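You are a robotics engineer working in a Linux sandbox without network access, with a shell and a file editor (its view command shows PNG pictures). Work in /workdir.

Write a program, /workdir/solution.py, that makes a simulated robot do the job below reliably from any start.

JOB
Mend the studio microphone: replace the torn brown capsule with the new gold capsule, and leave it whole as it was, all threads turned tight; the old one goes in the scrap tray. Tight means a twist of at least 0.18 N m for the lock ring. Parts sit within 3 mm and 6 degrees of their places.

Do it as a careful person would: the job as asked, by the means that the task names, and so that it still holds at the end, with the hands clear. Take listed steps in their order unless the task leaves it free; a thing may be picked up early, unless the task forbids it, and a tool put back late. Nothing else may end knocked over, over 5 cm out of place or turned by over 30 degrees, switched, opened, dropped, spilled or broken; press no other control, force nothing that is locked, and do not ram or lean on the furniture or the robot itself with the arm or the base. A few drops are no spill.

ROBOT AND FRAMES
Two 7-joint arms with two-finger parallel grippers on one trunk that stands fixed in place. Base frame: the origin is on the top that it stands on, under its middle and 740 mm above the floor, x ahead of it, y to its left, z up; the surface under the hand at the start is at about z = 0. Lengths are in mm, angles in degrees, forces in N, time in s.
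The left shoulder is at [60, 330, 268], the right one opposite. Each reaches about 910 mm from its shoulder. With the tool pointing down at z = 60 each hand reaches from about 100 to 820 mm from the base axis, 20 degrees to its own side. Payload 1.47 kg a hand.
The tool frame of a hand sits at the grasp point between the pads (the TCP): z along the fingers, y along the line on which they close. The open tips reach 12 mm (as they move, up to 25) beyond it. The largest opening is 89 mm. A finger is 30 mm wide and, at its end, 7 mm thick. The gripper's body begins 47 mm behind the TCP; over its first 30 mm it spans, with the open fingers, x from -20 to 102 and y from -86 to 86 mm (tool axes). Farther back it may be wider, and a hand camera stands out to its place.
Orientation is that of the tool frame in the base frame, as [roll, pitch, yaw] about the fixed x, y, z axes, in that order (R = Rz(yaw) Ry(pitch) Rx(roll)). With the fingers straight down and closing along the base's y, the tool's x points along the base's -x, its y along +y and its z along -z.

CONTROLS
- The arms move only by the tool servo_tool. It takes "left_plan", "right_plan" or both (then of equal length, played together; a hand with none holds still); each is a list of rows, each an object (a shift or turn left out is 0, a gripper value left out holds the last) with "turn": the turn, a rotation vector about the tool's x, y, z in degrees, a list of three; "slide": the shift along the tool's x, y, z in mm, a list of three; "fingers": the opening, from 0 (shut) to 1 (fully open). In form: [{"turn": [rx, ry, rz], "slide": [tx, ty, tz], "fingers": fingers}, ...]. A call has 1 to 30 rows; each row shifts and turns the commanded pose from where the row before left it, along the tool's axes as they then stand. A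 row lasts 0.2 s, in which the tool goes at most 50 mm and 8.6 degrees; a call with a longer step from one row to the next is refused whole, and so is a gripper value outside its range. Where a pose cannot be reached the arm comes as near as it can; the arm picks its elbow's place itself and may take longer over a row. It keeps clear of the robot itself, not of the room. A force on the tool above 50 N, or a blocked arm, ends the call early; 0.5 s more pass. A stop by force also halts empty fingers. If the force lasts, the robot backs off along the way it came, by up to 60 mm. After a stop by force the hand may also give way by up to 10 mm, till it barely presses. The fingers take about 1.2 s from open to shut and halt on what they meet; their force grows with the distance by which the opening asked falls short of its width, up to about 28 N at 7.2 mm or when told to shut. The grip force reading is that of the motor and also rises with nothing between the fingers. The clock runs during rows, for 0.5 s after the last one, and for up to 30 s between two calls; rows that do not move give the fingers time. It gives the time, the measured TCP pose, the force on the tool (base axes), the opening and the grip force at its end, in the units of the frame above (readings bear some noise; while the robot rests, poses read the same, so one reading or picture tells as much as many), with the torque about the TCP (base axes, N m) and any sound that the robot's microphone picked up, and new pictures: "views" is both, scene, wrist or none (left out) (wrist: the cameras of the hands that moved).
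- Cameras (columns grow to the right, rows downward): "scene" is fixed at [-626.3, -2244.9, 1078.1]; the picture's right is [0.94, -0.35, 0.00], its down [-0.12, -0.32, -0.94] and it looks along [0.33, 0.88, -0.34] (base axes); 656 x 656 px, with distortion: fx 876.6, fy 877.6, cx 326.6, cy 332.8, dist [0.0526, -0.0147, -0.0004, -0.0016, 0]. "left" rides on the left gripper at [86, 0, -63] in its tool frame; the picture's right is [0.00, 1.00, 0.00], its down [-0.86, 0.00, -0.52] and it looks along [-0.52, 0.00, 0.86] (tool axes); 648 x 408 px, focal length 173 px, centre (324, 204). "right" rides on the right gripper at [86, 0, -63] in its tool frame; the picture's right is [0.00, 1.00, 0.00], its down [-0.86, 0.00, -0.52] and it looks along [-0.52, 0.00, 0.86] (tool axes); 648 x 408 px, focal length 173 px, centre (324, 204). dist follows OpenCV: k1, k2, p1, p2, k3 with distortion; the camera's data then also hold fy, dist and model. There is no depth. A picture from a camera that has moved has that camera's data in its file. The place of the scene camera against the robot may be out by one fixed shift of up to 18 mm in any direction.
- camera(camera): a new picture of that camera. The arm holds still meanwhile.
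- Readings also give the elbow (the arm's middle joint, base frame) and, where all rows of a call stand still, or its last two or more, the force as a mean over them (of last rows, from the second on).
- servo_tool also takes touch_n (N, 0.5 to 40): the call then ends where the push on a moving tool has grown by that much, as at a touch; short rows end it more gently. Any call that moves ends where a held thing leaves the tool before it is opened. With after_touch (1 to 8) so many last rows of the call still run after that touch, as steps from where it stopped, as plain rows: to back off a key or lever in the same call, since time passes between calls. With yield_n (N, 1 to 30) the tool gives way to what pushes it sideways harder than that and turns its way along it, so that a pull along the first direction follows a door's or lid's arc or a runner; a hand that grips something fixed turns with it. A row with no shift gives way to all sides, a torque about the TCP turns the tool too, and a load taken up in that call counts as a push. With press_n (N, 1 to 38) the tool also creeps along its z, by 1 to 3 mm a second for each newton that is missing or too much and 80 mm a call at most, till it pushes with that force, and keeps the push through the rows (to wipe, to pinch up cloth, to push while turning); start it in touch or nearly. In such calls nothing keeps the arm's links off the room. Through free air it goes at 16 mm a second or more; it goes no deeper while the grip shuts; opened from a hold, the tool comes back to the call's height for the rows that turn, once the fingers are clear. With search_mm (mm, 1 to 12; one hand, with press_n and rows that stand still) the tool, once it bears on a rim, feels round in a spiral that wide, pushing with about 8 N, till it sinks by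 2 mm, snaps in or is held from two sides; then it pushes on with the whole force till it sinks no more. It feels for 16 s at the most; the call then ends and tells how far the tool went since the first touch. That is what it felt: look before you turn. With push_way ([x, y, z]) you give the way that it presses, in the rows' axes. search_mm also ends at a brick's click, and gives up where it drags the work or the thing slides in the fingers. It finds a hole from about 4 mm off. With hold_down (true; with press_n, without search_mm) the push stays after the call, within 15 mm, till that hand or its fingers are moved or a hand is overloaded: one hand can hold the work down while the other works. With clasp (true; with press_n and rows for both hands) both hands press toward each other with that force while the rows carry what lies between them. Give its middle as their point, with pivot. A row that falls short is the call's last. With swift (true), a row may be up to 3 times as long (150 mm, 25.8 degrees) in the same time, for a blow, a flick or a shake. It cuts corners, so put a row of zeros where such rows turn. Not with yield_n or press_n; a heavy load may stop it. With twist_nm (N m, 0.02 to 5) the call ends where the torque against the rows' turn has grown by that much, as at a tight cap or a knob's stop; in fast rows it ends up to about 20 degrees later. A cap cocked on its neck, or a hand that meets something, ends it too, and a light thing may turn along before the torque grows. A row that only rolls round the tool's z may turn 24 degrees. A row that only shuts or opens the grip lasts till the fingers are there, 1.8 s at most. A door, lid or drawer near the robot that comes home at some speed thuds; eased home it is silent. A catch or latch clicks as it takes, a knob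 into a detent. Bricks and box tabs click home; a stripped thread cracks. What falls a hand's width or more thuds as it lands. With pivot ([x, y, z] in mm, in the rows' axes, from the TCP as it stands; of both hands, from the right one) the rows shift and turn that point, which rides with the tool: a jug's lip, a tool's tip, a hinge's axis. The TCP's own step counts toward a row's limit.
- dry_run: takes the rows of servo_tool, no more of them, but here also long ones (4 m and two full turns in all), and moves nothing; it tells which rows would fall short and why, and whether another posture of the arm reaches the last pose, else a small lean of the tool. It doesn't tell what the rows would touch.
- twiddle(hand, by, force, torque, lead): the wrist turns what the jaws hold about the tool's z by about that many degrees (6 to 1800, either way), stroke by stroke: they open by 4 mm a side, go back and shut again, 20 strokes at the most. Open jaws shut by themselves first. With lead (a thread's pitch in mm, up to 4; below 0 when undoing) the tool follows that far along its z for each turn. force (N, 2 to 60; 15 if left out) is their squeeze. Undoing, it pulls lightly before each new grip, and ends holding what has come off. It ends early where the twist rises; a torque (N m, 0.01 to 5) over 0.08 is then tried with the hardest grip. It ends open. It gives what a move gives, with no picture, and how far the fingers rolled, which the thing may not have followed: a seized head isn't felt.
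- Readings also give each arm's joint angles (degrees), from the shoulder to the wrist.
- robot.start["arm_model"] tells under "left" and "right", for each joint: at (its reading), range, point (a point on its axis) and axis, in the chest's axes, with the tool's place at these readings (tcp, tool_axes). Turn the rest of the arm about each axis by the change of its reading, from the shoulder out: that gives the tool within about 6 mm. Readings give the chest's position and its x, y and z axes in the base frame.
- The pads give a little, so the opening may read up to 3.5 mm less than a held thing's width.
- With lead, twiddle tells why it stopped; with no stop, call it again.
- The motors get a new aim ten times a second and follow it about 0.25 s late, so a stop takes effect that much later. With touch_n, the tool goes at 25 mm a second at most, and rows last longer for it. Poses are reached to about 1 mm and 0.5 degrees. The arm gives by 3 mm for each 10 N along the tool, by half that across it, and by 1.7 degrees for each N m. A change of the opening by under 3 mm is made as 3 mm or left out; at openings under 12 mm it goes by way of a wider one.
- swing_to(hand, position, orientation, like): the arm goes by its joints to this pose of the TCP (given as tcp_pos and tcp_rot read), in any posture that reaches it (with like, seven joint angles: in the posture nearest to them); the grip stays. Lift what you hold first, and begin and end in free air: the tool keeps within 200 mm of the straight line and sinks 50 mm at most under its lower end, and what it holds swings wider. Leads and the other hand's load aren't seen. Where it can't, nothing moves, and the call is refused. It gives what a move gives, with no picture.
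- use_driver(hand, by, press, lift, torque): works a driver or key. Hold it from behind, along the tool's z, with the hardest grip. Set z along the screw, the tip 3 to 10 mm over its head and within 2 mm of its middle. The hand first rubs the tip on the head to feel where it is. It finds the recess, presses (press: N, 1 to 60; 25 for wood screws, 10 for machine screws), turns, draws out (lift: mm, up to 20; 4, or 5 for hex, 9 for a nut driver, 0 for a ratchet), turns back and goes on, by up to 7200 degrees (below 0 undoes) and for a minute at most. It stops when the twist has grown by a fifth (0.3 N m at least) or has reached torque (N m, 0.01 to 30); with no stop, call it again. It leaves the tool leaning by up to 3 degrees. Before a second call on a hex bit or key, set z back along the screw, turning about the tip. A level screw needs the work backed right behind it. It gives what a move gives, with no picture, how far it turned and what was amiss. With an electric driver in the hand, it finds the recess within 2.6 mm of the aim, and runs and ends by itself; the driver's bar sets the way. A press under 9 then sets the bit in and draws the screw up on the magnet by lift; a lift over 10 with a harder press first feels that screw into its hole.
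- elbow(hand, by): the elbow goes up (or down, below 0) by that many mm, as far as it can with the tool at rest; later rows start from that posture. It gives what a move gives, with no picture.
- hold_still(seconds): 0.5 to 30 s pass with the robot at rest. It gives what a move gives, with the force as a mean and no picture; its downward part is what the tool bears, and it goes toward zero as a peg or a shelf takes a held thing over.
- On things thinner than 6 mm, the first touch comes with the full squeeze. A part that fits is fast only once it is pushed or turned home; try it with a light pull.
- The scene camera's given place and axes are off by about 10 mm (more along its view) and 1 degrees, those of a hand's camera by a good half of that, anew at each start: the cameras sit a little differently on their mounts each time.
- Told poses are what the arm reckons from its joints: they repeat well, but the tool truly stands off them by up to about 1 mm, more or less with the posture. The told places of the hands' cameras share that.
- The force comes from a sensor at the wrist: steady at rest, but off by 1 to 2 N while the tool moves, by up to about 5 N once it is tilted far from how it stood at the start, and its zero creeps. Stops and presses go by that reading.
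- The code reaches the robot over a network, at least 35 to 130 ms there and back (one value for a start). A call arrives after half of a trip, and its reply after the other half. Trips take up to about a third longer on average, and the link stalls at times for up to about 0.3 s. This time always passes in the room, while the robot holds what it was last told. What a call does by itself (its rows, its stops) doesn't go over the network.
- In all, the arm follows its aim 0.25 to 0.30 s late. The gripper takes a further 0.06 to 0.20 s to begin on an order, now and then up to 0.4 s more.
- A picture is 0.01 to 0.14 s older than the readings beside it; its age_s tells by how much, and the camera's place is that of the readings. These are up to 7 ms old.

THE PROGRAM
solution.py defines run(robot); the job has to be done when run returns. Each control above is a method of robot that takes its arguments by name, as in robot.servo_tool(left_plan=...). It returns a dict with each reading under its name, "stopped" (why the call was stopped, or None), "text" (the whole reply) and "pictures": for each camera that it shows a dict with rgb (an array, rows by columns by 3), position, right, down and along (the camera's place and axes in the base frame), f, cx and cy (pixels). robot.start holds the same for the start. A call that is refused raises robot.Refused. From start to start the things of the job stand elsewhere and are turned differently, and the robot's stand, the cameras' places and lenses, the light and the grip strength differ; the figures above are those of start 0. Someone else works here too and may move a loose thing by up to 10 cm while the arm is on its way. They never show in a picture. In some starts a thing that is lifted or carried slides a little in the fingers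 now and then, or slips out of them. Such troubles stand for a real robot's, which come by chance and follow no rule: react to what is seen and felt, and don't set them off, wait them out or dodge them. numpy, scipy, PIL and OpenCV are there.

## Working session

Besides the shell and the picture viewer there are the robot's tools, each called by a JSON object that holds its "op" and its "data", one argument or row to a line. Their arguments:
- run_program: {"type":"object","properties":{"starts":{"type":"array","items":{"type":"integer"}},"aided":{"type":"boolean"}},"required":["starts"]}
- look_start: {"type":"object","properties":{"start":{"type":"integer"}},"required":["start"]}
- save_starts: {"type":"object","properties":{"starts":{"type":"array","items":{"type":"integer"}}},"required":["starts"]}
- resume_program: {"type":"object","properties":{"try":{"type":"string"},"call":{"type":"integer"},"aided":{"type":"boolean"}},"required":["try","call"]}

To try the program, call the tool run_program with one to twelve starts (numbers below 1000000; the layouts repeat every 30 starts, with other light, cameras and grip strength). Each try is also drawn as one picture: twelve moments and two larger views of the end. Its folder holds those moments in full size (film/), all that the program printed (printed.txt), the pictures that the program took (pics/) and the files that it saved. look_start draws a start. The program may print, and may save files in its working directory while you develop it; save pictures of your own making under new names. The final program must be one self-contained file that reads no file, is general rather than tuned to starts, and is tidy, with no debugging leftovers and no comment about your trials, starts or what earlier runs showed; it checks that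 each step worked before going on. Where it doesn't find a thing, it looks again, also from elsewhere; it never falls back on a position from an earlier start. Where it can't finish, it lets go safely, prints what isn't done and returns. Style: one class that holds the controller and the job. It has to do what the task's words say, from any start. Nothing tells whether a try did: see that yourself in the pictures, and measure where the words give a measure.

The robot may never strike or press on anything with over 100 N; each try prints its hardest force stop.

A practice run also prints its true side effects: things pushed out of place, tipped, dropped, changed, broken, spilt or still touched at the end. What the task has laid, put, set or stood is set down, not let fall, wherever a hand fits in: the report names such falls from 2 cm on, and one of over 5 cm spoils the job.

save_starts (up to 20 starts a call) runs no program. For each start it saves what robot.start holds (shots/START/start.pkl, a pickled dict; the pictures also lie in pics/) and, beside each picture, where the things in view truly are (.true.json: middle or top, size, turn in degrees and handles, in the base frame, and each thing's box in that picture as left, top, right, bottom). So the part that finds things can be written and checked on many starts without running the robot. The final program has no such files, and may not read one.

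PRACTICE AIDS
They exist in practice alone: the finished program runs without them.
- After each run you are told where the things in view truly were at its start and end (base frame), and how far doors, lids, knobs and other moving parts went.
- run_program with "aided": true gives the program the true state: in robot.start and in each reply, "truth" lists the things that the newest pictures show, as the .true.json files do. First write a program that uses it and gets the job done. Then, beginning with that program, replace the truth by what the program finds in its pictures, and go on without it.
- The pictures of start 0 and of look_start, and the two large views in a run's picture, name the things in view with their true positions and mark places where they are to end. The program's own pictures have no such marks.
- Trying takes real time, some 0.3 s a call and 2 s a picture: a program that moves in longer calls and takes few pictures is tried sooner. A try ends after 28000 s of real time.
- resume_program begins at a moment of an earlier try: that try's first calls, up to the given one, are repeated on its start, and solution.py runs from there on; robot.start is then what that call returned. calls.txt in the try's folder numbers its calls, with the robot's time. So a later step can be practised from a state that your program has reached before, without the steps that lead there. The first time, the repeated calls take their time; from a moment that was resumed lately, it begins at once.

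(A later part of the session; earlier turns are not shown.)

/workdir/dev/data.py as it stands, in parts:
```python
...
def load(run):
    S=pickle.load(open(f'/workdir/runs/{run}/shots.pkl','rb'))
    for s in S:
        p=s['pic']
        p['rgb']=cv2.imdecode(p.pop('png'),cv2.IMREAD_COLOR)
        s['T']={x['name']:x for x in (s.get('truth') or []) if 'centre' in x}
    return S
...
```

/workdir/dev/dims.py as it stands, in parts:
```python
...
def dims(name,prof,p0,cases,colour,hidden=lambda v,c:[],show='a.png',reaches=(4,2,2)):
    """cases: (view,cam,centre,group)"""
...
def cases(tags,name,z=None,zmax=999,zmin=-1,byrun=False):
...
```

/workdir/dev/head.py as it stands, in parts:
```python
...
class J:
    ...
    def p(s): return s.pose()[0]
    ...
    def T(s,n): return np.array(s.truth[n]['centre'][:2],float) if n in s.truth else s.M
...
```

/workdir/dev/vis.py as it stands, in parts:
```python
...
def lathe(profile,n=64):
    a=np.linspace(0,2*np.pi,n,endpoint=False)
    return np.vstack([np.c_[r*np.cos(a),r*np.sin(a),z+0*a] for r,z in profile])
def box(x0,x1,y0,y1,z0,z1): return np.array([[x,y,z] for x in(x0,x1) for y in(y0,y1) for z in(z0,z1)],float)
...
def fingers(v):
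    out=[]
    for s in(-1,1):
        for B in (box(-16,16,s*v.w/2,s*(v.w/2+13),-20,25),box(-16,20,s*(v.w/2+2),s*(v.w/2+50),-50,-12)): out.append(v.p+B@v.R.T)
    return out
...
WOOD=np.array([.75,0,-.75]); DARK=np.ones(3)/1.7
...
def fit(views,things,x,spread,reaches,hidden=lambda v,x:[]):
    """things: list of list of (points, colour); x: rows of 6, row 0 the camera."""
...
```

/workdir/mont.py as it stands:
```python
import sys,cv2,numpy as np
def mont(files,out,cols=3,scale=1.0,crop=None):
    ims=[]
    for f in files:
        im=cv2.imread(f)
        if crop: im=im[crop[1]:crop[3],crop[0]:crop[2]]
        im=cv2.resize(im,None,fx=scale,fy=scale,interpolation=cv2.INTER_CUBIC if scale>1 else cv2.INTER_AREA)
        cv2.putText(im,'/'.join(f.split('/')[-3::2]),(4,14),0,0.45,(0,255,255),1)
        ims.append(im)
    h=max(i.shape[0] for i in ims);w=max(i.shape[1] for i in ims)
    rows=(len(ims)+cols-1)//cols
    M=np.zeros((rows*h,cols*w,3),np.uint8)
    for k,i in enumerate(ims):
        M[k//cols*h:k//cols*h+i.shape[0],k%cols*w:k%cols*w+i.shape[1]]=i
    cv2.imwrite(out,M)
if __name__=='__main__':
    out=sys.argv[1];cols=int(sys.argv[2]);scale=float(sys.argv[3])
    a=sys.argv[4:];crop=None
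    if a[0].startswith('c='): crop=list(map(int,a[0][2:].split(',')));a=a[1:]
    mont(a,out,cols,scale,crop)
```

View /workdir/v/j.png

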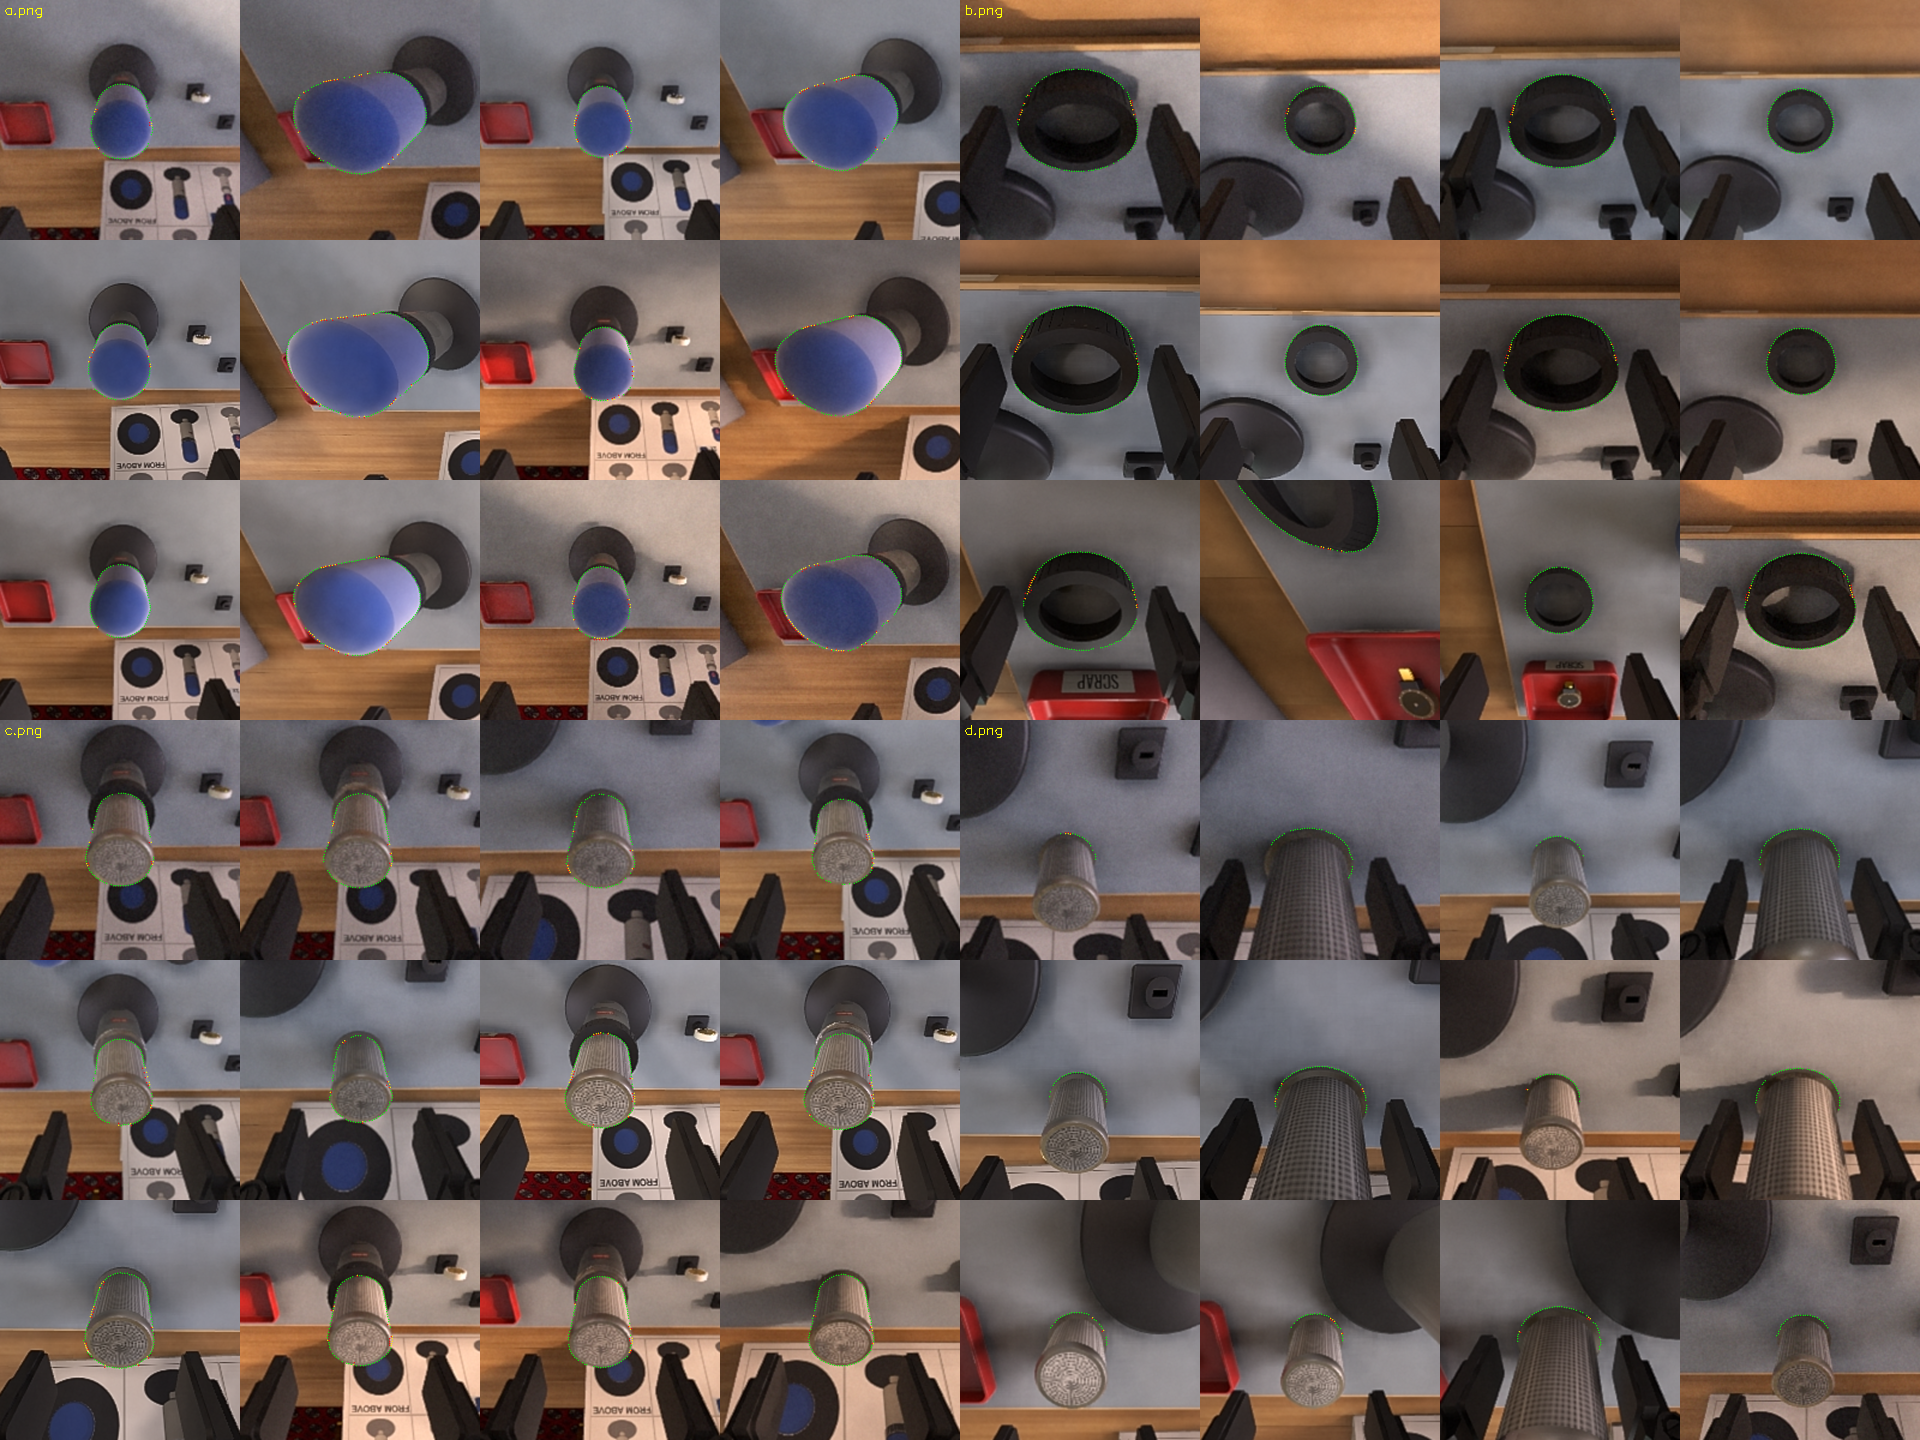

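```bash
cd /workdir; for s in 5 6 7 10 13 15; do echo == $s; grep -E "pull:|pulled: studio" runs/021_start$s/log.txt | cut -c1-120; done; grep -l -i "weigh\|lift" runs/0*/printed.txt | head; python - <<'E'
import json,glob
S=set()
for f in glob.glob('/workdir/shots/*/pics/*right*.true.json'):
    d=json.load(open(f)); d=d if isinstance(d,list) else d.get('things',d)
    for t in d:
        if isinstance(t,dict) and 'centre' in t and 'leaflet' not in t['name'] and 'shirt' not in t['name']: S.add((t['name'],tuple(t['size']),tuple(t['foot_top_z']),t['yaw']))
for s in sorted(S): print(s)
E
```

```text
== 5
233 pull: p [305.2 180.  194.2] F [ -0.7  -2.6 -11.8] M [ 8  0 14] w 27.5 g 28.3
234 pull: p [305.2 180.  194.2] F [  0.   -2.1 -14.2] M [ 8  3 23] w 27.5 g 27.9
235 pull: p [305.1 180.  194.2] F [  0.9  -0.9 -16.1] M [ 4  6 19] w 27.5 g 27.9
236 pull: p [305.2 179.7 194.2] F [  0.6   1.7 -17.7] M [8 4 8] w 27.5 g 28.0
238 pull: p [305.4 179.2 194.3] F [  0.1   2.  -18.9] M [17  2 -1] w 27.5 g 27.4
 pulled: studio microphone at [305 180  90] y -91 t 0 rel [  -1.8   -0.9 -115.8]
== 6
217 pull: p [304.8  80.2 194.5] F [  0.3   2.2 -14.5] M [  8   0 -12] w 27.5 g 27.7
218 pull: p [304.6  80.3 194.6] F [  2.2   0.8 -16.3] M [ 10  -2 -10] w 27.5 g 27.9
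220 pull: p [304.5  80.7 194.6] F [  1.6   0.8 -18. ] M [ 8  0 -8] w 27.5 g 28.0
221 pull: p [304.7  80.9 194.6] F [ -0.  -1. -19.] M [13  0 -9] w 27.5 g 27.9
 pulled: studio microphone at [305  81  90] y -89 t 0 rel [  -1.3   -1.9 -114.3]
== 7
222 pull: p [305.4  80.2 194.3] F [ -1.6  -0.9 -11. ] M [-4  1 -2] w 27.5 g 28.2
223 pull: p [305.4  80.2 194.3] F [ -1.9   0.3 -13.4] M [ 4  3 -4] w 27.5 g 27.4
224 pull: p [305.3  79.9 194.4] F [ -1.    2.  -18.1] M [ 8  2 -4] w 27.5 g 28.1
225 pull: p [305.1  79.9 194.4] F [  1.    1.5 -19.8] M [ 8  1 -6] w 27.5 g 28.2
 pulled: studio microphone at [305  80  90] y -90 t 0 rel [  -0.4   -1.4 -113.7]
== 10
219 pull: p [304.7  30.1 194.8] F [  0.1  -1.9 -11.2] M [ -2  -2 -14] w 27.6 g 27.5
221 pull: p [304.7  30.2 194.8] F [  1.7  -1.4 -13.8] M [  5  -2 -20] w 27.6 g 27.9
222 pull: p [304.2  30.3 194.7] F [  2.    1.7 -16.4] M [ 9 -2 -6] w 27.6 g 28.1
223 pull: p [304.7  29.5 195. ] F [ -1.    2.1 -19.2] M [15  7 -1] w 27.6 g 28.2
 pulled: studio microphone at [304  30  90] y -89 t 0 rel [  -2.1   -1.  -113.9]
== 13
225 pull: p [304.8 180.  193.9] F [-1.5 -2.  -9.9] M [-1  1 10] w 27.7 g 28.2
226 pull: p [304.9 179.9 194.1] F [  0.5   3.4 -13.5] M [-2  6 13] w 27.7 g 28.2
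228 pull: p [305.  179.9 194.1] F [  1.2   2.8 -14.6] M [ 1  8 14] w 27.7 g 27.4
229 pull: p [305.1 179.8 194.1] F [ -0.5   2.1 -16. ] M [ 4  7 12] w 27.7 g 27.7
230 pull: p [304.7 180.5 194.2] F [ -0.2  -1.3 -17.8] M [ 4 12  4] w 27.7 g 27.8
231 pull: p [304.7 180.6 194.2] F [ -0.1  -0.8 -19.5] M [10 13  3] w 27.7 g 27.9
 pulled: studio microphone at [305 180  90] y -91 t 0 rel [  -1.    -2.7 -113.9]
== 15
220 pull: p [305.3 -19.8 193.8] F [-0.1 -2.5 -9.4] M [ 4 -7  4] w 27.7 g 28.0
222 pull: p [305.3 -19.9 193.8] F [  2.2   1.3 -13.3] M [10 -2 12] w 27.7 g 28.2
223 pull: p [305.3 -19.9 193.8] F [ -0.4   1.  -16.4] M [11  0 17] w 27.7 g 27.7
224 pull: p [305.6 -20.2 193.9] F [  1.1   1.6 -19. ] M [7 1 1] w 27.7 g 27.7
226 pull: p [305.6 -20.  194. ] F [  0.1  -0.5 -19.2] M [6 7 1] w 27.7 g 27.3
 pulled: studio microphone at [305 -20  90] y -91 t 0 rel [  -2.2   -1.7 -113.1]
runs/003_start8/printed.txt
runs/018_start0/printed.txt
runs/020_start1/printed.txt
runs/020_start2/printed.txt
runs/020_start5/printed.txt
('head basket', (49.0, 49.0, 66.0), (152.0, 218.0), -90.0)
('lock ring', (58.0, 58.0, 16.0), (143.0, 159.0), -90.0)
('microphone board', (520.0, 280.0, 31.0), (0.0, 31.0), -90.0)
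('new gold capsule', (28.0, 8.0, 43.0), (22.0, 65.0), -90.0)
('scrap tray', (100.0, 85.0, 22.0), (12.0, 34.0), -90.0)
('studio microphone', (120.0, 120.0, 156.0), (12.0, 168.0), -90.0)
('windscreen', (58.0, 58.0, 73.0), (162.0, 235.0), -90.0)
```

```bash
cd /workdir; for r in 018_start0 019_start0 020_start1 020_start2 020_start5 020_start15; do echo == $r; grep -iE "pull|pop" runs/$r/printed.txt | cut -c1-150 | head -24; done; grep -il "pop" runs/00*/printed.txt runs/01*/printed.txt
```

```text
== 018_start0
PULL 0.2 
   pulled: torn brown capsule at [305.0, 79.0, 181.0] yaw -90.0 tilt 0; from TCP [  0.1  -0.2 -89.8]
   pulled: studio microphone at [305.0, 79.0, 90.0] yaw -90.0 tilt 0; from TCP [   0.1   -0.2 -180.8]
FAIL no pop
== 019_start0
== 020_start1
== 020_start2
== 020_start5
== 020_start15
runs/010_start8/printed.txt
runs/018_start0/printed.txt
```

```bash
cd /workdir; for r in 006 007 008 009 010; do echo == $r; tail -22 runs/${r}_start8/printed.txt | cut -c1-170; done | head -130
```

```text
== 006
go t=35.0 r p=[305.5  79.4 173.4] e=[ 0.5 -0.6 -0.1] r=[-0.   0.  -0.1] F=[0.0, -0.1, 0.0] M=[0.02, -0.01, 0.0] w=69.7 g=0.1 q7=-120.7
grip0 t=36.8 r p=[305.5  79.8 173.6] e=[ 0.5 -0.2  0.1] r=[0.1 0.  0. ] F=[-0.1, -0.2, 0.2] M=[0.02, -0.02, 0.0] w=57.7 g=26.9 q7=-120.7
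     T head basket [305.0, 80.0, 185.0] [49.0, 49.0, 66.0] -90.0 0 [152.0, 218.0]
     T windscreen [215.0, -130.0, 49.0] [58.0, 58.0, 73.0] -89.0 0 [12.0, 85.0]
     T new gold capsule [325.0, 210.0, 44.0] [28.0, 8.0, 43.0] -90.0 0 [22.0, 65.0]
     T lock ring [305.0, 80.0, 151.0] [58.0, 58.0, 16.0] -90.0 0 [143.0, 159.0]
     T studio microphone [305.0, 80.0, 90.0] [120.0, 120.0, 156.0] -90.0 0 [12.0, 168.0]
     T scrap tray [380.0, -110.0, 23.0] [100.0, 85.0, 22.0] -90.0 0 [12.0, 34.0]
t t=38.3 r p=[305.5  79.8 173.6] e=[ 0.5 -0.2  0.1] r=[0.1 0.  2.8] F=[-0.3, 0.3, 0.1] M=[-0.01, -0.03, -0.13] w=57.7 g=27.2 q7=-123.5
t t=39.7 r p=[305.5  79.8 173.7] e=[ 0.5 -0.2  0.2] r=[0.1 0.  5.8] F=[-0.2, 0.3, 0.0] M=[-0.01, 0.0, -0.02] w=57.7 g=27.2 q7=-126.4
t t=41.1 r p=[305.4  79.9 173.7] e=[ 0.4 -0.1  0.2] r=[0.1 0.  9. ] F=[-0.5, 0.2, 0.0] M=[-0.01, -0.04, -0.02] w=57.7 g=27.3 q7=-129.7
t t=42.6 r p=[305.4  79.9 173.7] e=[ 0.4 -0.1  0.2] r=[ 0.1  0.  12.2] F=[-0.2, 0.2, 0.2] M=[0.0, 0.0, -0.03] w=57.7 g=27.3 q7=-132.8
     T lock ring [305.0, 80.0, 151.0] [58.0, 58.0, 16.0] -78.0 0 [143.0, 159.0]
grip66 t=43.6 r p=[305.4  79.9 173.7] e=[ 0.4 -0.1  0.2] r=[ 0.1  0.  12.2] F=[0.0, 0.0, 0.0] M=[0.0, 0.0, 0.0] w=65.5 g=0.1 q7=-132.8
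go t=48.0 r p=[305.5  79.1 173.1] e=[ 0.5 -0.9 -0.4] r=[   0.    -0.1 -129.9] F=[0.0, 0.0, 0.2] M=[-0.01, -0.01, 0.0] w=65.5 g=0.2 q7=9.1
grip0 t=49.8 r p=[305.   79.7 173.5] e=[ 0.  -0.3  0. ] r=[  -0.1   -0.1 -129.8] F=[0.0, 0.3, 0.1] M=[0.0, 0.0, 0.02] w=56.8 g=27.6 q7=9.0
t t=51.5 r p=[305.1  79.7 173.7] e=[ 0.1 -0.3  0.2] r=[ -0.1  -0.1 -84.8] F=[-0.1, 0.2, 0.2] M=[-0.03, -0.01, 0.02] w=56.8 g=27.3 q7=-35.8
     T lock ring [305.0, 80.0, 151.0] [58.0, 58.0, 16.0] -33.0 0 [143.0, 159.0]
t t=53.1 r p=[305.4  79.7 174.1] e=[ 0.4 -0.3  0.6] r=[ -0.1  -0.1 -40. ] F=[0.4, 0.2, 0.0] M=[-0.03, 0.0, 0.03] w=56.8 g=27.2 q7=-80.3
     T lock ring [305.0, 80.0, 151.0] [58.0, 58.0, 16.0] 12.0 0 [143.0, 159.0]
t t=54.8 r p=[305.4  79.9 174.3] e=[ 0.4 -0.1  0.8] r=[-0.1 -0.1  5.3] F=[-0.5, -0.7, 2.8] M=[-0.03, 0.02, 0.0] w=56.8 g=27.0 q7=-125.3
     T lock ring [305.0, 80.0, 152.0] [58.0, 58.0, 16.0] 57.0 0 [144.0, 160.0]
== 007
go t=70.6 r p=[305.2  79.7 175.2] e=[ 0.2 -0.3 -0.8] r=[ -0.2   0.  179.9] F=[-0.2, 0.2, -0.1] M=[-0.04, -0.02, 0.0] w=66.9 g=0.1 q7=59.9
grip0 t=72.4 r p=[305.2  79.7 175.3] e=[ 0.2 -0.3 -0.7] r=[ -0.2   0.  179.9] F=[-0.1, 0.2, 0.4] M=[-0.03, -0.02, 0.0] w=57.7 g=27.0 q7=59.9
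t t=74.6 r p=[305.2  80.  175.7] e=[ 0.2  0.  -1.1] r=[ -0.2   0.1 -90.2] F=[-1.0, 2.7, 0.0] M=[-0.02, 0.0, 0.03] w=57.7 g=27.4 q7=-29.7
     T lock ring [305.0, 80.0, 153.0] [58.0, 58.0, 16.0] -33.0 0 [145.0, 161.0]
t t=76.9 r p=[305.   79.8 176.2] e=[ 0.  -0.2 -1.3] r=[-0.2  0.2 -0.3] F=[-1.0, 0.6, 0.4] M=[-0.01, -0.04, 0.0] w=57.7 g=27.5 q7=-119.0
     T lock ring [305.0, 80.0, 154.0] [58.0, 58.0, 16.0] 57.0 0 [146.0, 162.0]
grip66 t=77.9 r p=[305.1  79.8 176.2] e=[ 0.1 -0.2 -1.3] r=[-0.2  0.2 -0.3] F=[0.0, 0.2, 0.0] M=[-0.03, -0.01, 0.0] w=66.9 g=0.0 q7=-119.0
back t=80.5 r p=[304.9  79.3 176.3] e=[-0.1 -0.7 -1.2] r=[ -0.2  -0.1 179.6] F=[-0.1, 0.2, 0.1] M=[-0.03, -0.01, 0.0] w=66.9 g=0.0 q7=60.4
go t=81.5 r p=[304.9  79.2 176.2] e=[-0.1 -0.8 -1.3] r=[ -0.2  -0.1 179.7] F=[0.0, 0.2, 0.1] M=[-0.03, 0.0, 0.0] w=66.9 g=0.1 q7=60.3
grip0 t=83.3 r p=[304.9  79.7 176.5] e=[-0.1 -0.3 -1. ] r=[ -0.3  -0.1 179.7] F=[-0.1, 0.2, 0.4] M=[-0.03, 0.0, -0.01] w=57.7 g=26.6 q7=60.3
t t=85.5 r p=[305.3  79.5 177.1] e=[ 0.3 -0.5 -1.2] r=[ -0.2  -0.1 -90.4] F=[0.5, -0.1, 0.5] M=[-0.03, -0.02, 0.03] w=57.7 g=27.2 q7=-29.1
     T lock ring [305.0, 80.0, 154.0] [58.0, 58.0, 16.0] 146.0 0 [146.0, 162.0]
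t t=87.8 r p=[305.6  79.8 177.6] e=[ 0.6 -0.2 -1.4] r=[-0.2  0.1 -0.3] F=[0.1, 0.3, 0.4] M=[-0.02, 0.0, 0.0] w=57.7 g=26.7 q7=-118.6
     T lock ring [305.0, 80.0, 155.0] [58.0, 58.0, 16.0] -123.0 0 [147.0, 163.0]
grip66 t=89.1 r p=[305.6  79.8 177.6] e=[ 0.6 -0.2 -1.4] r=[-0.2  0.1 -0.3] F=[0.0, 0.2, 0.1] M=[-0.03, 0.0, 0.0] w=66.9 g=0.0 q7=-118.6
back t=91.7 r p=[305.4  79.2 177.5] e=[ 0.4 -0.8 -1.5] r=[ -0.3   0.  179.6] F=[-0.2, 0.1, 0.2] M=[-0.02, -0.03, 0.0] w=66.9 g=0.1 q7=60.6
go t=92.7 r p=[305.5  79.2 177.5] e=[ 0.5 -0.8 -1.5] r=[ -0.3   0.  179.7] F=[-0.1, 0.2, 0.1] M=[-0.02, -0.02, 0.0] w=66.9 g=0.1 q7=60.5
grip0 t=94.6 r p=[305.5  79.7 177.6] e=[ 0.5 -0.3 -1.4] r=[ -0.2  -0.1 179.7] F=[-0.5, -0.6, 0.3] M=[0.22, 0.01, -0.01] w=57.7 g=27.3 q7=60.5
t t=96.8 r p=[305.4  79.9 178.1] e=[ 0.4 -0.1 -1.7] r=[ -0.3   0.  -90.2] F=[-1.4, 2.4, 0.1] M=[-0.01, -0.03, -0.01] w=57.7 g=26.8 q7=-29.2
     T lock ring [305.0, 80.0, 155.0] [58.0, 58.0, 16.0] -33.0 0 [147.0, 163.0]
t t=99.1 r p=[305.3  79.8 178.7] e=[ 0.3 -0.2 -1.8] r=[-0.2  0.2 -0.2] F=[0.0, 1.0, 0.3] M=[-0.18, -0.05, 0.02] w=57.7 g=27.1 q7=-118.6
     T lock ring [305.0, 80.0, 156.0] [58.0, 58.0, 16.0] 57.0 0 [148.0, 164.0]
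== 008
grip0 t=104.8 r p=[305.3  79.9 178.5] e=[ 0.3  0.  -0.1] r=[ -0.2  -0.2 179.7] F=[-0.1, 0.1, 0.3] M=[-0.01, 0.0, 0.0] w=57.7 g=27.2 q7=60.6
t t=107.0 r p=[305.1  80.1 179. ] e=[ 0.1  0.2 -0.1] r=[ -0.1  -0.2 -90.4] F=[0.0, -0.2, 0.4] M=[0.01, 0.0, 0.03] w=57.7 g=27.3 q7=-28.6
go t=108.6 r p=[305.1  80.1 179.1] e=[ 0.1  0.2 -3. ] r=[ -0.1  -0.2 -90.5] F=[1.6, 2.6, -6.0] M=[0.05, -0.07, 0.03] w=57.7 g=27.4 q7=-28.5
     T head basket [305.0, 80.0, 185.0] [49.0, 49.0, 66.0] -90.0 0 [152.0, 218.0]
     T windscreen [215.0, -130.0, 49.0] [58.0, 58.0, 73.0] -89.0 0 [12.0, 85.0]
     T new gold capsule [325.0, 210.0, 44.0] [28.0, 8.0, 43.0] -90.0 0 [22.0, 65.0]
     T lock ring [305.0, 80.0, 156.0] [58.0, 58.0, 16.0] 146.0 0 [148.0, 164.0]
     T studio microphone [305.0, 80.0, 90.0] [120.0, 120.0, 156.0] -90.0 0 [12.0, 168.0]
     T scrap tray [380.0, -110.0, 23.0] [100.0, 85.0, 22.0] -90.0 0 [12.0, 34.0]
go t=110.2 r p=[305.1  80.1 179. ] e=[ 0.1  0.2 -0.1] r=[ -0.2  -0.2 -90.5] F=[-0.2, -0.2, 0.1] M=[-0.02, -0.01, 0.03] w=57.7 g=27.5 q7=-28.5
t t=112.5 r p=[305.2  80.  179.5] e=[ 0.2  0.1 -0.1] r=[-0.2  0.1 -0.5] F=[-0.1, -0.1, 0.5] M=[-0.01, -0.01, 0.03] w=57.7 g=26.8 q7=-118.1
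go t=114.1 r p=[305.2  80.  179.5] e=[ 0.2  0.1 -3.1] r=[-0.1  0.2 -0.6] F=[1.6, 2.8, -6.1] M=[0.03, -0.05, 0.02] w=57.7 g=27.2 q7=-118.1
     T lock ring [305.0, 80.0, 157.0] [58.0, 58.0, 16.0] -124.0 0 [149.0, 165.0]
go t=115.7 r p=[305.2  80.  179.5] e=[ 0.2  0.1 -0.1] r=[-0.1  0.2 -0.5] F=[0.0, -0.1, 0.0] M=[-0.02, 0.03, 0.02] w=57.7 g=27.6 q7=-118.1
grip66 t=116.7 r p=[305.2  80.1 179.6] e=[0.2 0.2 0. ] r=[-0.1  0.2 -0.1] F=[0.1, 0.0, 0.1] M=[0.0, 0.01, 0.0] w=66.9 g=0.1 q7=-118.6
back t=119.3 r p=[305.5  79.4 179.7] e=[ 0.5 -0.5  0.1] r=[ -0.1  -0.3 179.5] F=[0.3, 0.2, 0.2] M=[-0.02, 0.02, -0.01] w=66.9 g=0.1 q7=60.9
grip0 t=121.3 r p=[305.4  79.9 179.8] e=[ 0.4 -0.   0.2] r=[ -0.1  -0.3 179.6] F=[-0.2, 0.0, 0.4] M=[0.01, -0.03, -0.01] w=57.7 g=26.9 q7=60.9
t t=123.5 r p=[305.5  80.  180.3] e=[0.5 0.1 0.2] r=[ -0.2  -0.2 -90.6] F=[-0.2, -0.1, 0.5] M=[-0.02, -0.03, 0.0] w=57.7 g=27.5 q7=-28.3
go t=125.1 r p=[305.2  79.7 183.5] e=[ 0.2 -0.2  0.4] r=[ -0.2  -0.1 -90.1] F=[0.0, 0.2, -0.3] M=[-0.03, 0.0, 0.0] w=57.7 g=27.2 q7=-28.9
     T lock ring [305.0, 79.0, 160.0] [58.0, 58.0, 16.0] -33.0 0 [152.0, 168.0]
go t=127.2 r p=[305.   79.4 193.8] e=[-0.  -0.5  0.7] r=[ -0.2  -0.1 -90.1] F=[0.0, 0.2, -0.3] M=[-0.03, 0.0, -0.01] w=57.7 g=27.1 q7=-29.3
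     T lock ring [305.0, 79.0, 170.0] [58.0, 58.0, 16.0] -33.0 0 [162.0, 178.0]
== 009
go t=133.0 r p=[215.4 -29.1 269.4] e=[ 0.4  0.9 -0.6] r=[ 0.1  0.  -0.3] F=[0.1, 0.2, -0.1] M=[-0.02, 0.01, 0.0] w=57.7 g=27.5 q7=-123.1
go t=135.0 r p=[215.9 -29.4  49.2] e=[ 0.9  0.6 -0.8] r=[ 0.1  0.1 -0.4] F=[0.0, 0.1, -0.1] M=[-0.01, 0.0, -0.01] w=56.8 g=26.2 q7=-118.8
go t=136.6 r p=[215.8 -28.7  43.2] e=[0. 0. 0.] r=[ 0.1  0.1 -0.4] F=[0.1, 0.3, 0.6] M=[-0.03, -0.01, 0.0] w=56.8 g=26.0 q7=-118.2 STOP stopped in row 5 (right hand): the
     T lock ring [216.0, -29.0, 20.0] [58.0, 58.0, 16.0] 51.0 0 [12.0, 28.0]
grip70 t=137.9 r p=[215.8 -28.7  43.1] e=[ 0.   0.  -0.1] r=[ 0.1  0.1 -0.4] F=[-0.1, 0.3, 0.4] M=[-0.06, -0.02, 0.0] w=70.0 g=0.1 q7=-118.2
go t=139.9 r p=[213.4 -30.4 269.9] e=[-1.6 -0.4 -0.1] r=[ 0.1  0.  -0.4] F=[-0.1, 0.2, 0.1] M=[-0.03, -0.02, 0.0] w=70.0 g=0.0 q7=-122.8
go t=141.5 r p=[303.6  79.8 249.7] e=[-1.4 -0.2 -0.3] r=[-0.  -0.1 -0.3] F=[0.0, 0.0, 0.2] M=[0.0, -0.01, 0.0] w=70.0 g=0.1 q7=-120.3
go t=143.0 r p=[303.6  79.2 203.2] e=[-1.4 -0.8  0.2] r=[ 0.1 -0.1 -0.3] F=[-0.3, 0.0, 0.2] M=[0.0, -0.06, 0.0] w=70.0 g=0.2 q7=-119.8
grip0 t=145.2 r p=[303.6  79.1 203.3] e=[-1.4 -0.9  0.3] r=[ 0.1 -0.1 -0.3] F=[-0.3, 0.1, 0.7] M=[-0.03, -0.02, 0.0] w=41.7 g=26.7 q7=-119.8
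go t=146.6 r p=[304.   79.4 205.7] e=[-1.  -0.6 -0.3] r=[ 0.1 -0.1 -0.3] F=[-0.2, 0.0, 0.0] M=[-0.01, -0.03, 0.0] w=41.7 g=27.2 q7=-119.8
go t=148.0 r p=[303.5  80.  209.3] e=[-1.5 -0.   0.3] r=[ 0.1 -0.2 -0.3] F=[0.1, 0.0, -0.2] M=[0.0, 0.01, 0.0] w=41.7 g=26.8 q7=-119.8
go t=149.4 r p=[303.4  79.9 212. ] e=[-1.6 -0.1  0. ] r=[ 0.1 -0.2 -0.3] F=[0.1, -0.2, -0.1] M=[0.03, 0.01, 0.0] w=41.7 g=26.7 q7=-119.8
go t=151.4 r p=[303.5  79.2 290.4] e=[-1.5 -0.8  0.4] r=[ 0.1 -0.2 -0.3] F=[-0.1, 0.2, -0.2] M=[-0.03, -0.02, 0.0] w=41.7 g=27.0 q7=-120.5
     T inner screen [305.0, 80.0, 180.0] [37.0, 37.0, 56.0] -90.0 0 [152.0, 208.0]
     T head basket [305.0, 79.0, 272.0] [49.0, 49.0, 66.0] -90.0 0 [239.0, 305.0]
go t=153.2 r p=[303.7 -50.6 290. ] e=[-1.3 -0.6  0. ] r=[ 0.1 -0.1 -0.3] F=[0.0, 0.1, -0.2] M=[-0.01, 0.01, -0.01] w=41.7 g=26.2 q7=-133.3
go t=155.2 r p=[304.4 -51.2  75.8] e=[-0.6 -1.2  0.8] r=[ 0.1 -0.2 -0.3] F=[0.0, 0.1, -0.2] M=[-0.02, 0.0, 0.0] w=41.7 g=26.7 q7=-131.4
go t=157.4 r p=[304.6 -50.9  63.3] e=[0. 0. 0.] r=[-0.  -0.1 -0.3] F=[-0.3, -0.2, 0.8] M=[-0.02, 0.0, 0.01] w=41.7 g=27.3 q7=-130.9 STOP stopped in row 8 (right hand): th
     T head basket [306.0, -51.0, 45.0] [49.0, 49.0, 66.0] -90.0 0 [12.0, 78.0]
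grip60 t=158.6 r p=[304.6 -50.9  63.2] e=[ 0.   0.  -0.1] r=[-0.  -0.1 -0.3] F=[0.1, -0.1, 0.3] M=[0.01, 0.01, 0.0] w=59.6 g=0.1 q7=-130.9
go t=160.7 r p=[304.7 -49.8 269.8] e=[-0.3  0.2 -0.2] r=[ 0.1 -0.2 -0.3] F=[-0.1, 0.2, 0.2] M=[-0.03, -0.02, 0.0] w=59.6 g=0.0 q7=-133.4
go t=162.3 r p=[304.   80.8 250.1] e=[-1.   0.8  0.1] r=[-0.  -0.1 -0.3] F=[-0.3, 0.0, 0.4] M=[0.0, -0.04, 0.0] w=59.6 g=0.0 q7=-120.2
== 010
go t=185.4 r p=[305.5  79.5 199.9] e=[ 0.5 -0.5 -0.1] r=[ 0.2  0.3 -0.2] F=[-0.1, 0.0, 0.1] M=[0.0, -0.01, 0.0] w=54.9 g=0.0 q7=-120.1
grip0 t=187.1 r p=[305.5  79.6 200.2] e=[ 0.5 -0.4  0.2] r=[ 0.2  0.3 -0.2] F=[0.2, 0.7, 0.5] M=[-0.03, 0.01, 0.0] w=27.7 g=27.2 q7=-120.1
go t=189.0 r p=[305.5  79.5 200.2] e=[ 0.5 -0.5 -3.8] r=[ 0.2  0.3 -0.3] F=[2.2, 3.8, -7.6] M=[0.06, -0.04, -0.04] w=27.7 g=27.7 q7=-120.1
go t=190.8 r p=[305.   79.  200.2] e=[ 0.  -1.  -7.8] r=[ 0.2  0.5 -0.3] F=[1.7, 4.1, -13.3] M=[0.2, -0.04, -0.04] w=27.7 g=27.5 q7=-120.3
     T torn brown capsule [304.0, 79.0, 181.0] [28.0, 8.0, 43.0] -90.0 0 [160.0, 203.0]
     T studio microphone [305.0, 79.0, 90.0] [120.0, 120.0, 156.0] -90.0 0 [12.0, 169.0]
go t=192.7 r p=[305.7  79.3 212.1] e=[ 0.7 -0.7  0.1] r=[ 0.2  0.3 -0.2] F=[0.1, 0.1, -0.1] M=[-0.01, 0.01, 0.0] w=27.7 g=28.1 q7=-120.4
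    | heard: pop
     T torn brown capsule [305.0, 79.0, 193.0] [28.0, 8.0, 43.0] -90.0 1 [171.0, 214.0]
     T studio microphone [305.0, 80.0, 90.0] [120.0, 120.0, 156.0] -90.0 0 [12.0, 168.0]
go t=194.6 r p=[305.7  79.2 215.7] e=[ 0.7 -0.8 -0.3] r=[ 0.2  0.3 -0.3] F=[0.1, 0.1, 0.1] M=[-0.02, 0.02, 0.0] w=27.7 g=27.9 q7=-120.4
     T torn brown capsule [305.0, 79.0, 196.0] [28.0, 8.0, 43.0] -90.0 1 [174.0, 218.0]
go t=196.5 r p=[306.1  79.2 219.9] e=[ 1.1 -0.8 -0.1] r=[ 0.2  0.3 -0.3] F=[0.0, 0.2, 0.0] M=[-0.02, 0.0, 0.0] w=27.7 g=27.8 q7=-120.5
     T torn brown capsule [305.0, 79.0, 200.0] [28.0, 8.0, 43.0] -90.0 1 [179.0, 222.0]
go t=198.3 r p=[305.9  79.3 223.7] e=[ 0.9 -0.7 -0.3] r=[ 0.2  0.3 -0.3] F=[0.1, -0.1, -0.1] M=[0.01, 0.02, 0.0] w=27.7 g=28.0 q7=-120.6
     T torn brown capsule [305.0, 79.0, 204.0] [28.0, 8.0, 43.0] -90.0 1 [182.0, 226.0]
go t=200.2 r p=[306.1  79.2 228. ] e=[ 1.1 -0.8  0. ] r=[ 0.2  0.3 -0.3] F=[0.3, -0.1, 0.0] M=[0.01, 0.04, 0.0] w=27.7 g=28.1 q7=-120.6
     T torn brown capsule [305.0, 79.0, 209.0] [28.0, 8.0, 43.0] -90.0 1 [187.0, 230.0]
go t=202.1 r p=[306.   79.3 231.9] e=[ 1.  -0.7 -0.1] r=[ 0.2  0.3 -0.3] F=[0.1, 0.1, 0.0] M=[0.0, 0.02, 0.0] w=27.7 g=27.9 q7=-120.7
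     T torn brown capsule [305.0, 79.0, 212.0] [28.0, 8.0, 43.0] -90.0 1 [191.0, 234.0]
go t=203.4 r p=[306.1  79.6 249.8] e=[ 1.1 -0.4 -0.2] r=[ 0.2  0.3 -0.3] F=[-0.1, 0.0, -0.1] M=[0.0, -0.02, -0.01] w=27.7 g=28.2 q7=-120.8
     T torn brown capsule [305.0, 80.0, 230.0] [28.0, 8.0, 43.0] -90.0 1 [209.0, 252.0]
```

```bash
cd /workdir/dev; cat > dims3.py <<'E'
from dims import *
def disc(r,x0,x1,z):
    P=lathe([(r,x0),(r,x1)]); return np.c_[P[:,2],P[:,0],P[:,1]+z]
import vis,dims as dd
dd.fingers=lambda v:[]
cs=cases(['over new gold capsule'],'new gold capsule')
# foot from the face first
out=[]
for v,cam,c,g in cs:
    vis.fingers=lambda v:[]
    x,q,n,obs=fit([v],[[(disc(10.9,-4.2,-4.2,29.3),-WOOD)]],[cam,np.r_[c,0,0,0]],[[0]*6,[3,3,3,0,0,0]],(4,2,2))
    print(x[1,:3]-c,x[1,:3]-v.p,q)
    if v.T['new gold capsule']['tilt']<1: out.append((v,cam,x[1,:3],g))
dims('saddle',lambda p:box(-p[0],p[0],-p[1],p[1],p[2],17),[4,6.5,9],out,None,lambda v,c:[disc(14,-4,4,29.3)+c,box(-1.5,1.5,-4,4,0,9)+c],show='a.png',reaches=(3,2,2))
dims('blade',lambda p:box(-1.5,1.5,-p[0],p[0],p[1],9),[4,0],out,None,lambda v,c:[box(-4,4,-6.5,6.5,9,17)+c],show='b.png',reaches=(3,2,2))
dims('foam',lambda p:lathe([(p[0],0),(p[0],p[1]),(p[2],62),(p[3],66),(p[4],70),(p[5],73)]),[28.7,55,28,25,17,5],cases(['cal','hover windscreen','hover ring','end'],'windscreen'),None,show='c.png')
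dims('tray',lambda p:np.vstack([box(-p[0],p[0],-p[1]+6,p[1]-6,22,22),box(-p[0]+6,p[0]-6,-p[1],p[1],22,22),box(-p[2],p[2],-p[3],p[3],0,0)]),[42.5,50,38,46],cases(['cal','over tray','hover ring'],'scrap tray'),np.array([-.7,.7,0]),lambda v,c:[lathe([(31,0),(31,226)],24)+c+[-75,190,0]]+fingers(v),show='d.png')
E
python dims3.py; cd ../v; python ../mont.py j.png 1 0.6 c=0,0,1920,480 a.png b.png c.png d.png
```

```text
[-0.26  1.34  1.03] [  0.73  -0.09 -33.87] 0.847457627118644
[ 2.49 -0.54 -0.92] [  1.52   0.54 -35.42] 0.88
[-0.2   0.48 -0.49] [  0.16   0.1  -35.49] 0.819672131147541
[0.07 0.28 0.42] [  0.01   0.51 -34.58] 0.9090909090909091
[ 0.38  0.39 -0.17] [  0.72   0.95 -34.87] 0.8333333333333334
[0.18 0.36 0.28] [ -0.68   0.11 -34.52] 0.7735849056603774
saddle [2.87 6.75 9.17] mad 0.07 d mean [0.  0.1] sd [0.26 0.1 ]
blade [3.69 0.83] mad 0.02 d mean [-0.01  0.08] sd [0.26 0.17]
foam [28.93 50.71 27.61 25.72 17.    5.  ] mad 0.29 d mean [0.21 0.27] sd [0.37 0.49]
tray [42.41 49.88 36.46 46.87] mad 0.18 d mean [-0.39  0.66] sd [0.31 0.39]
```

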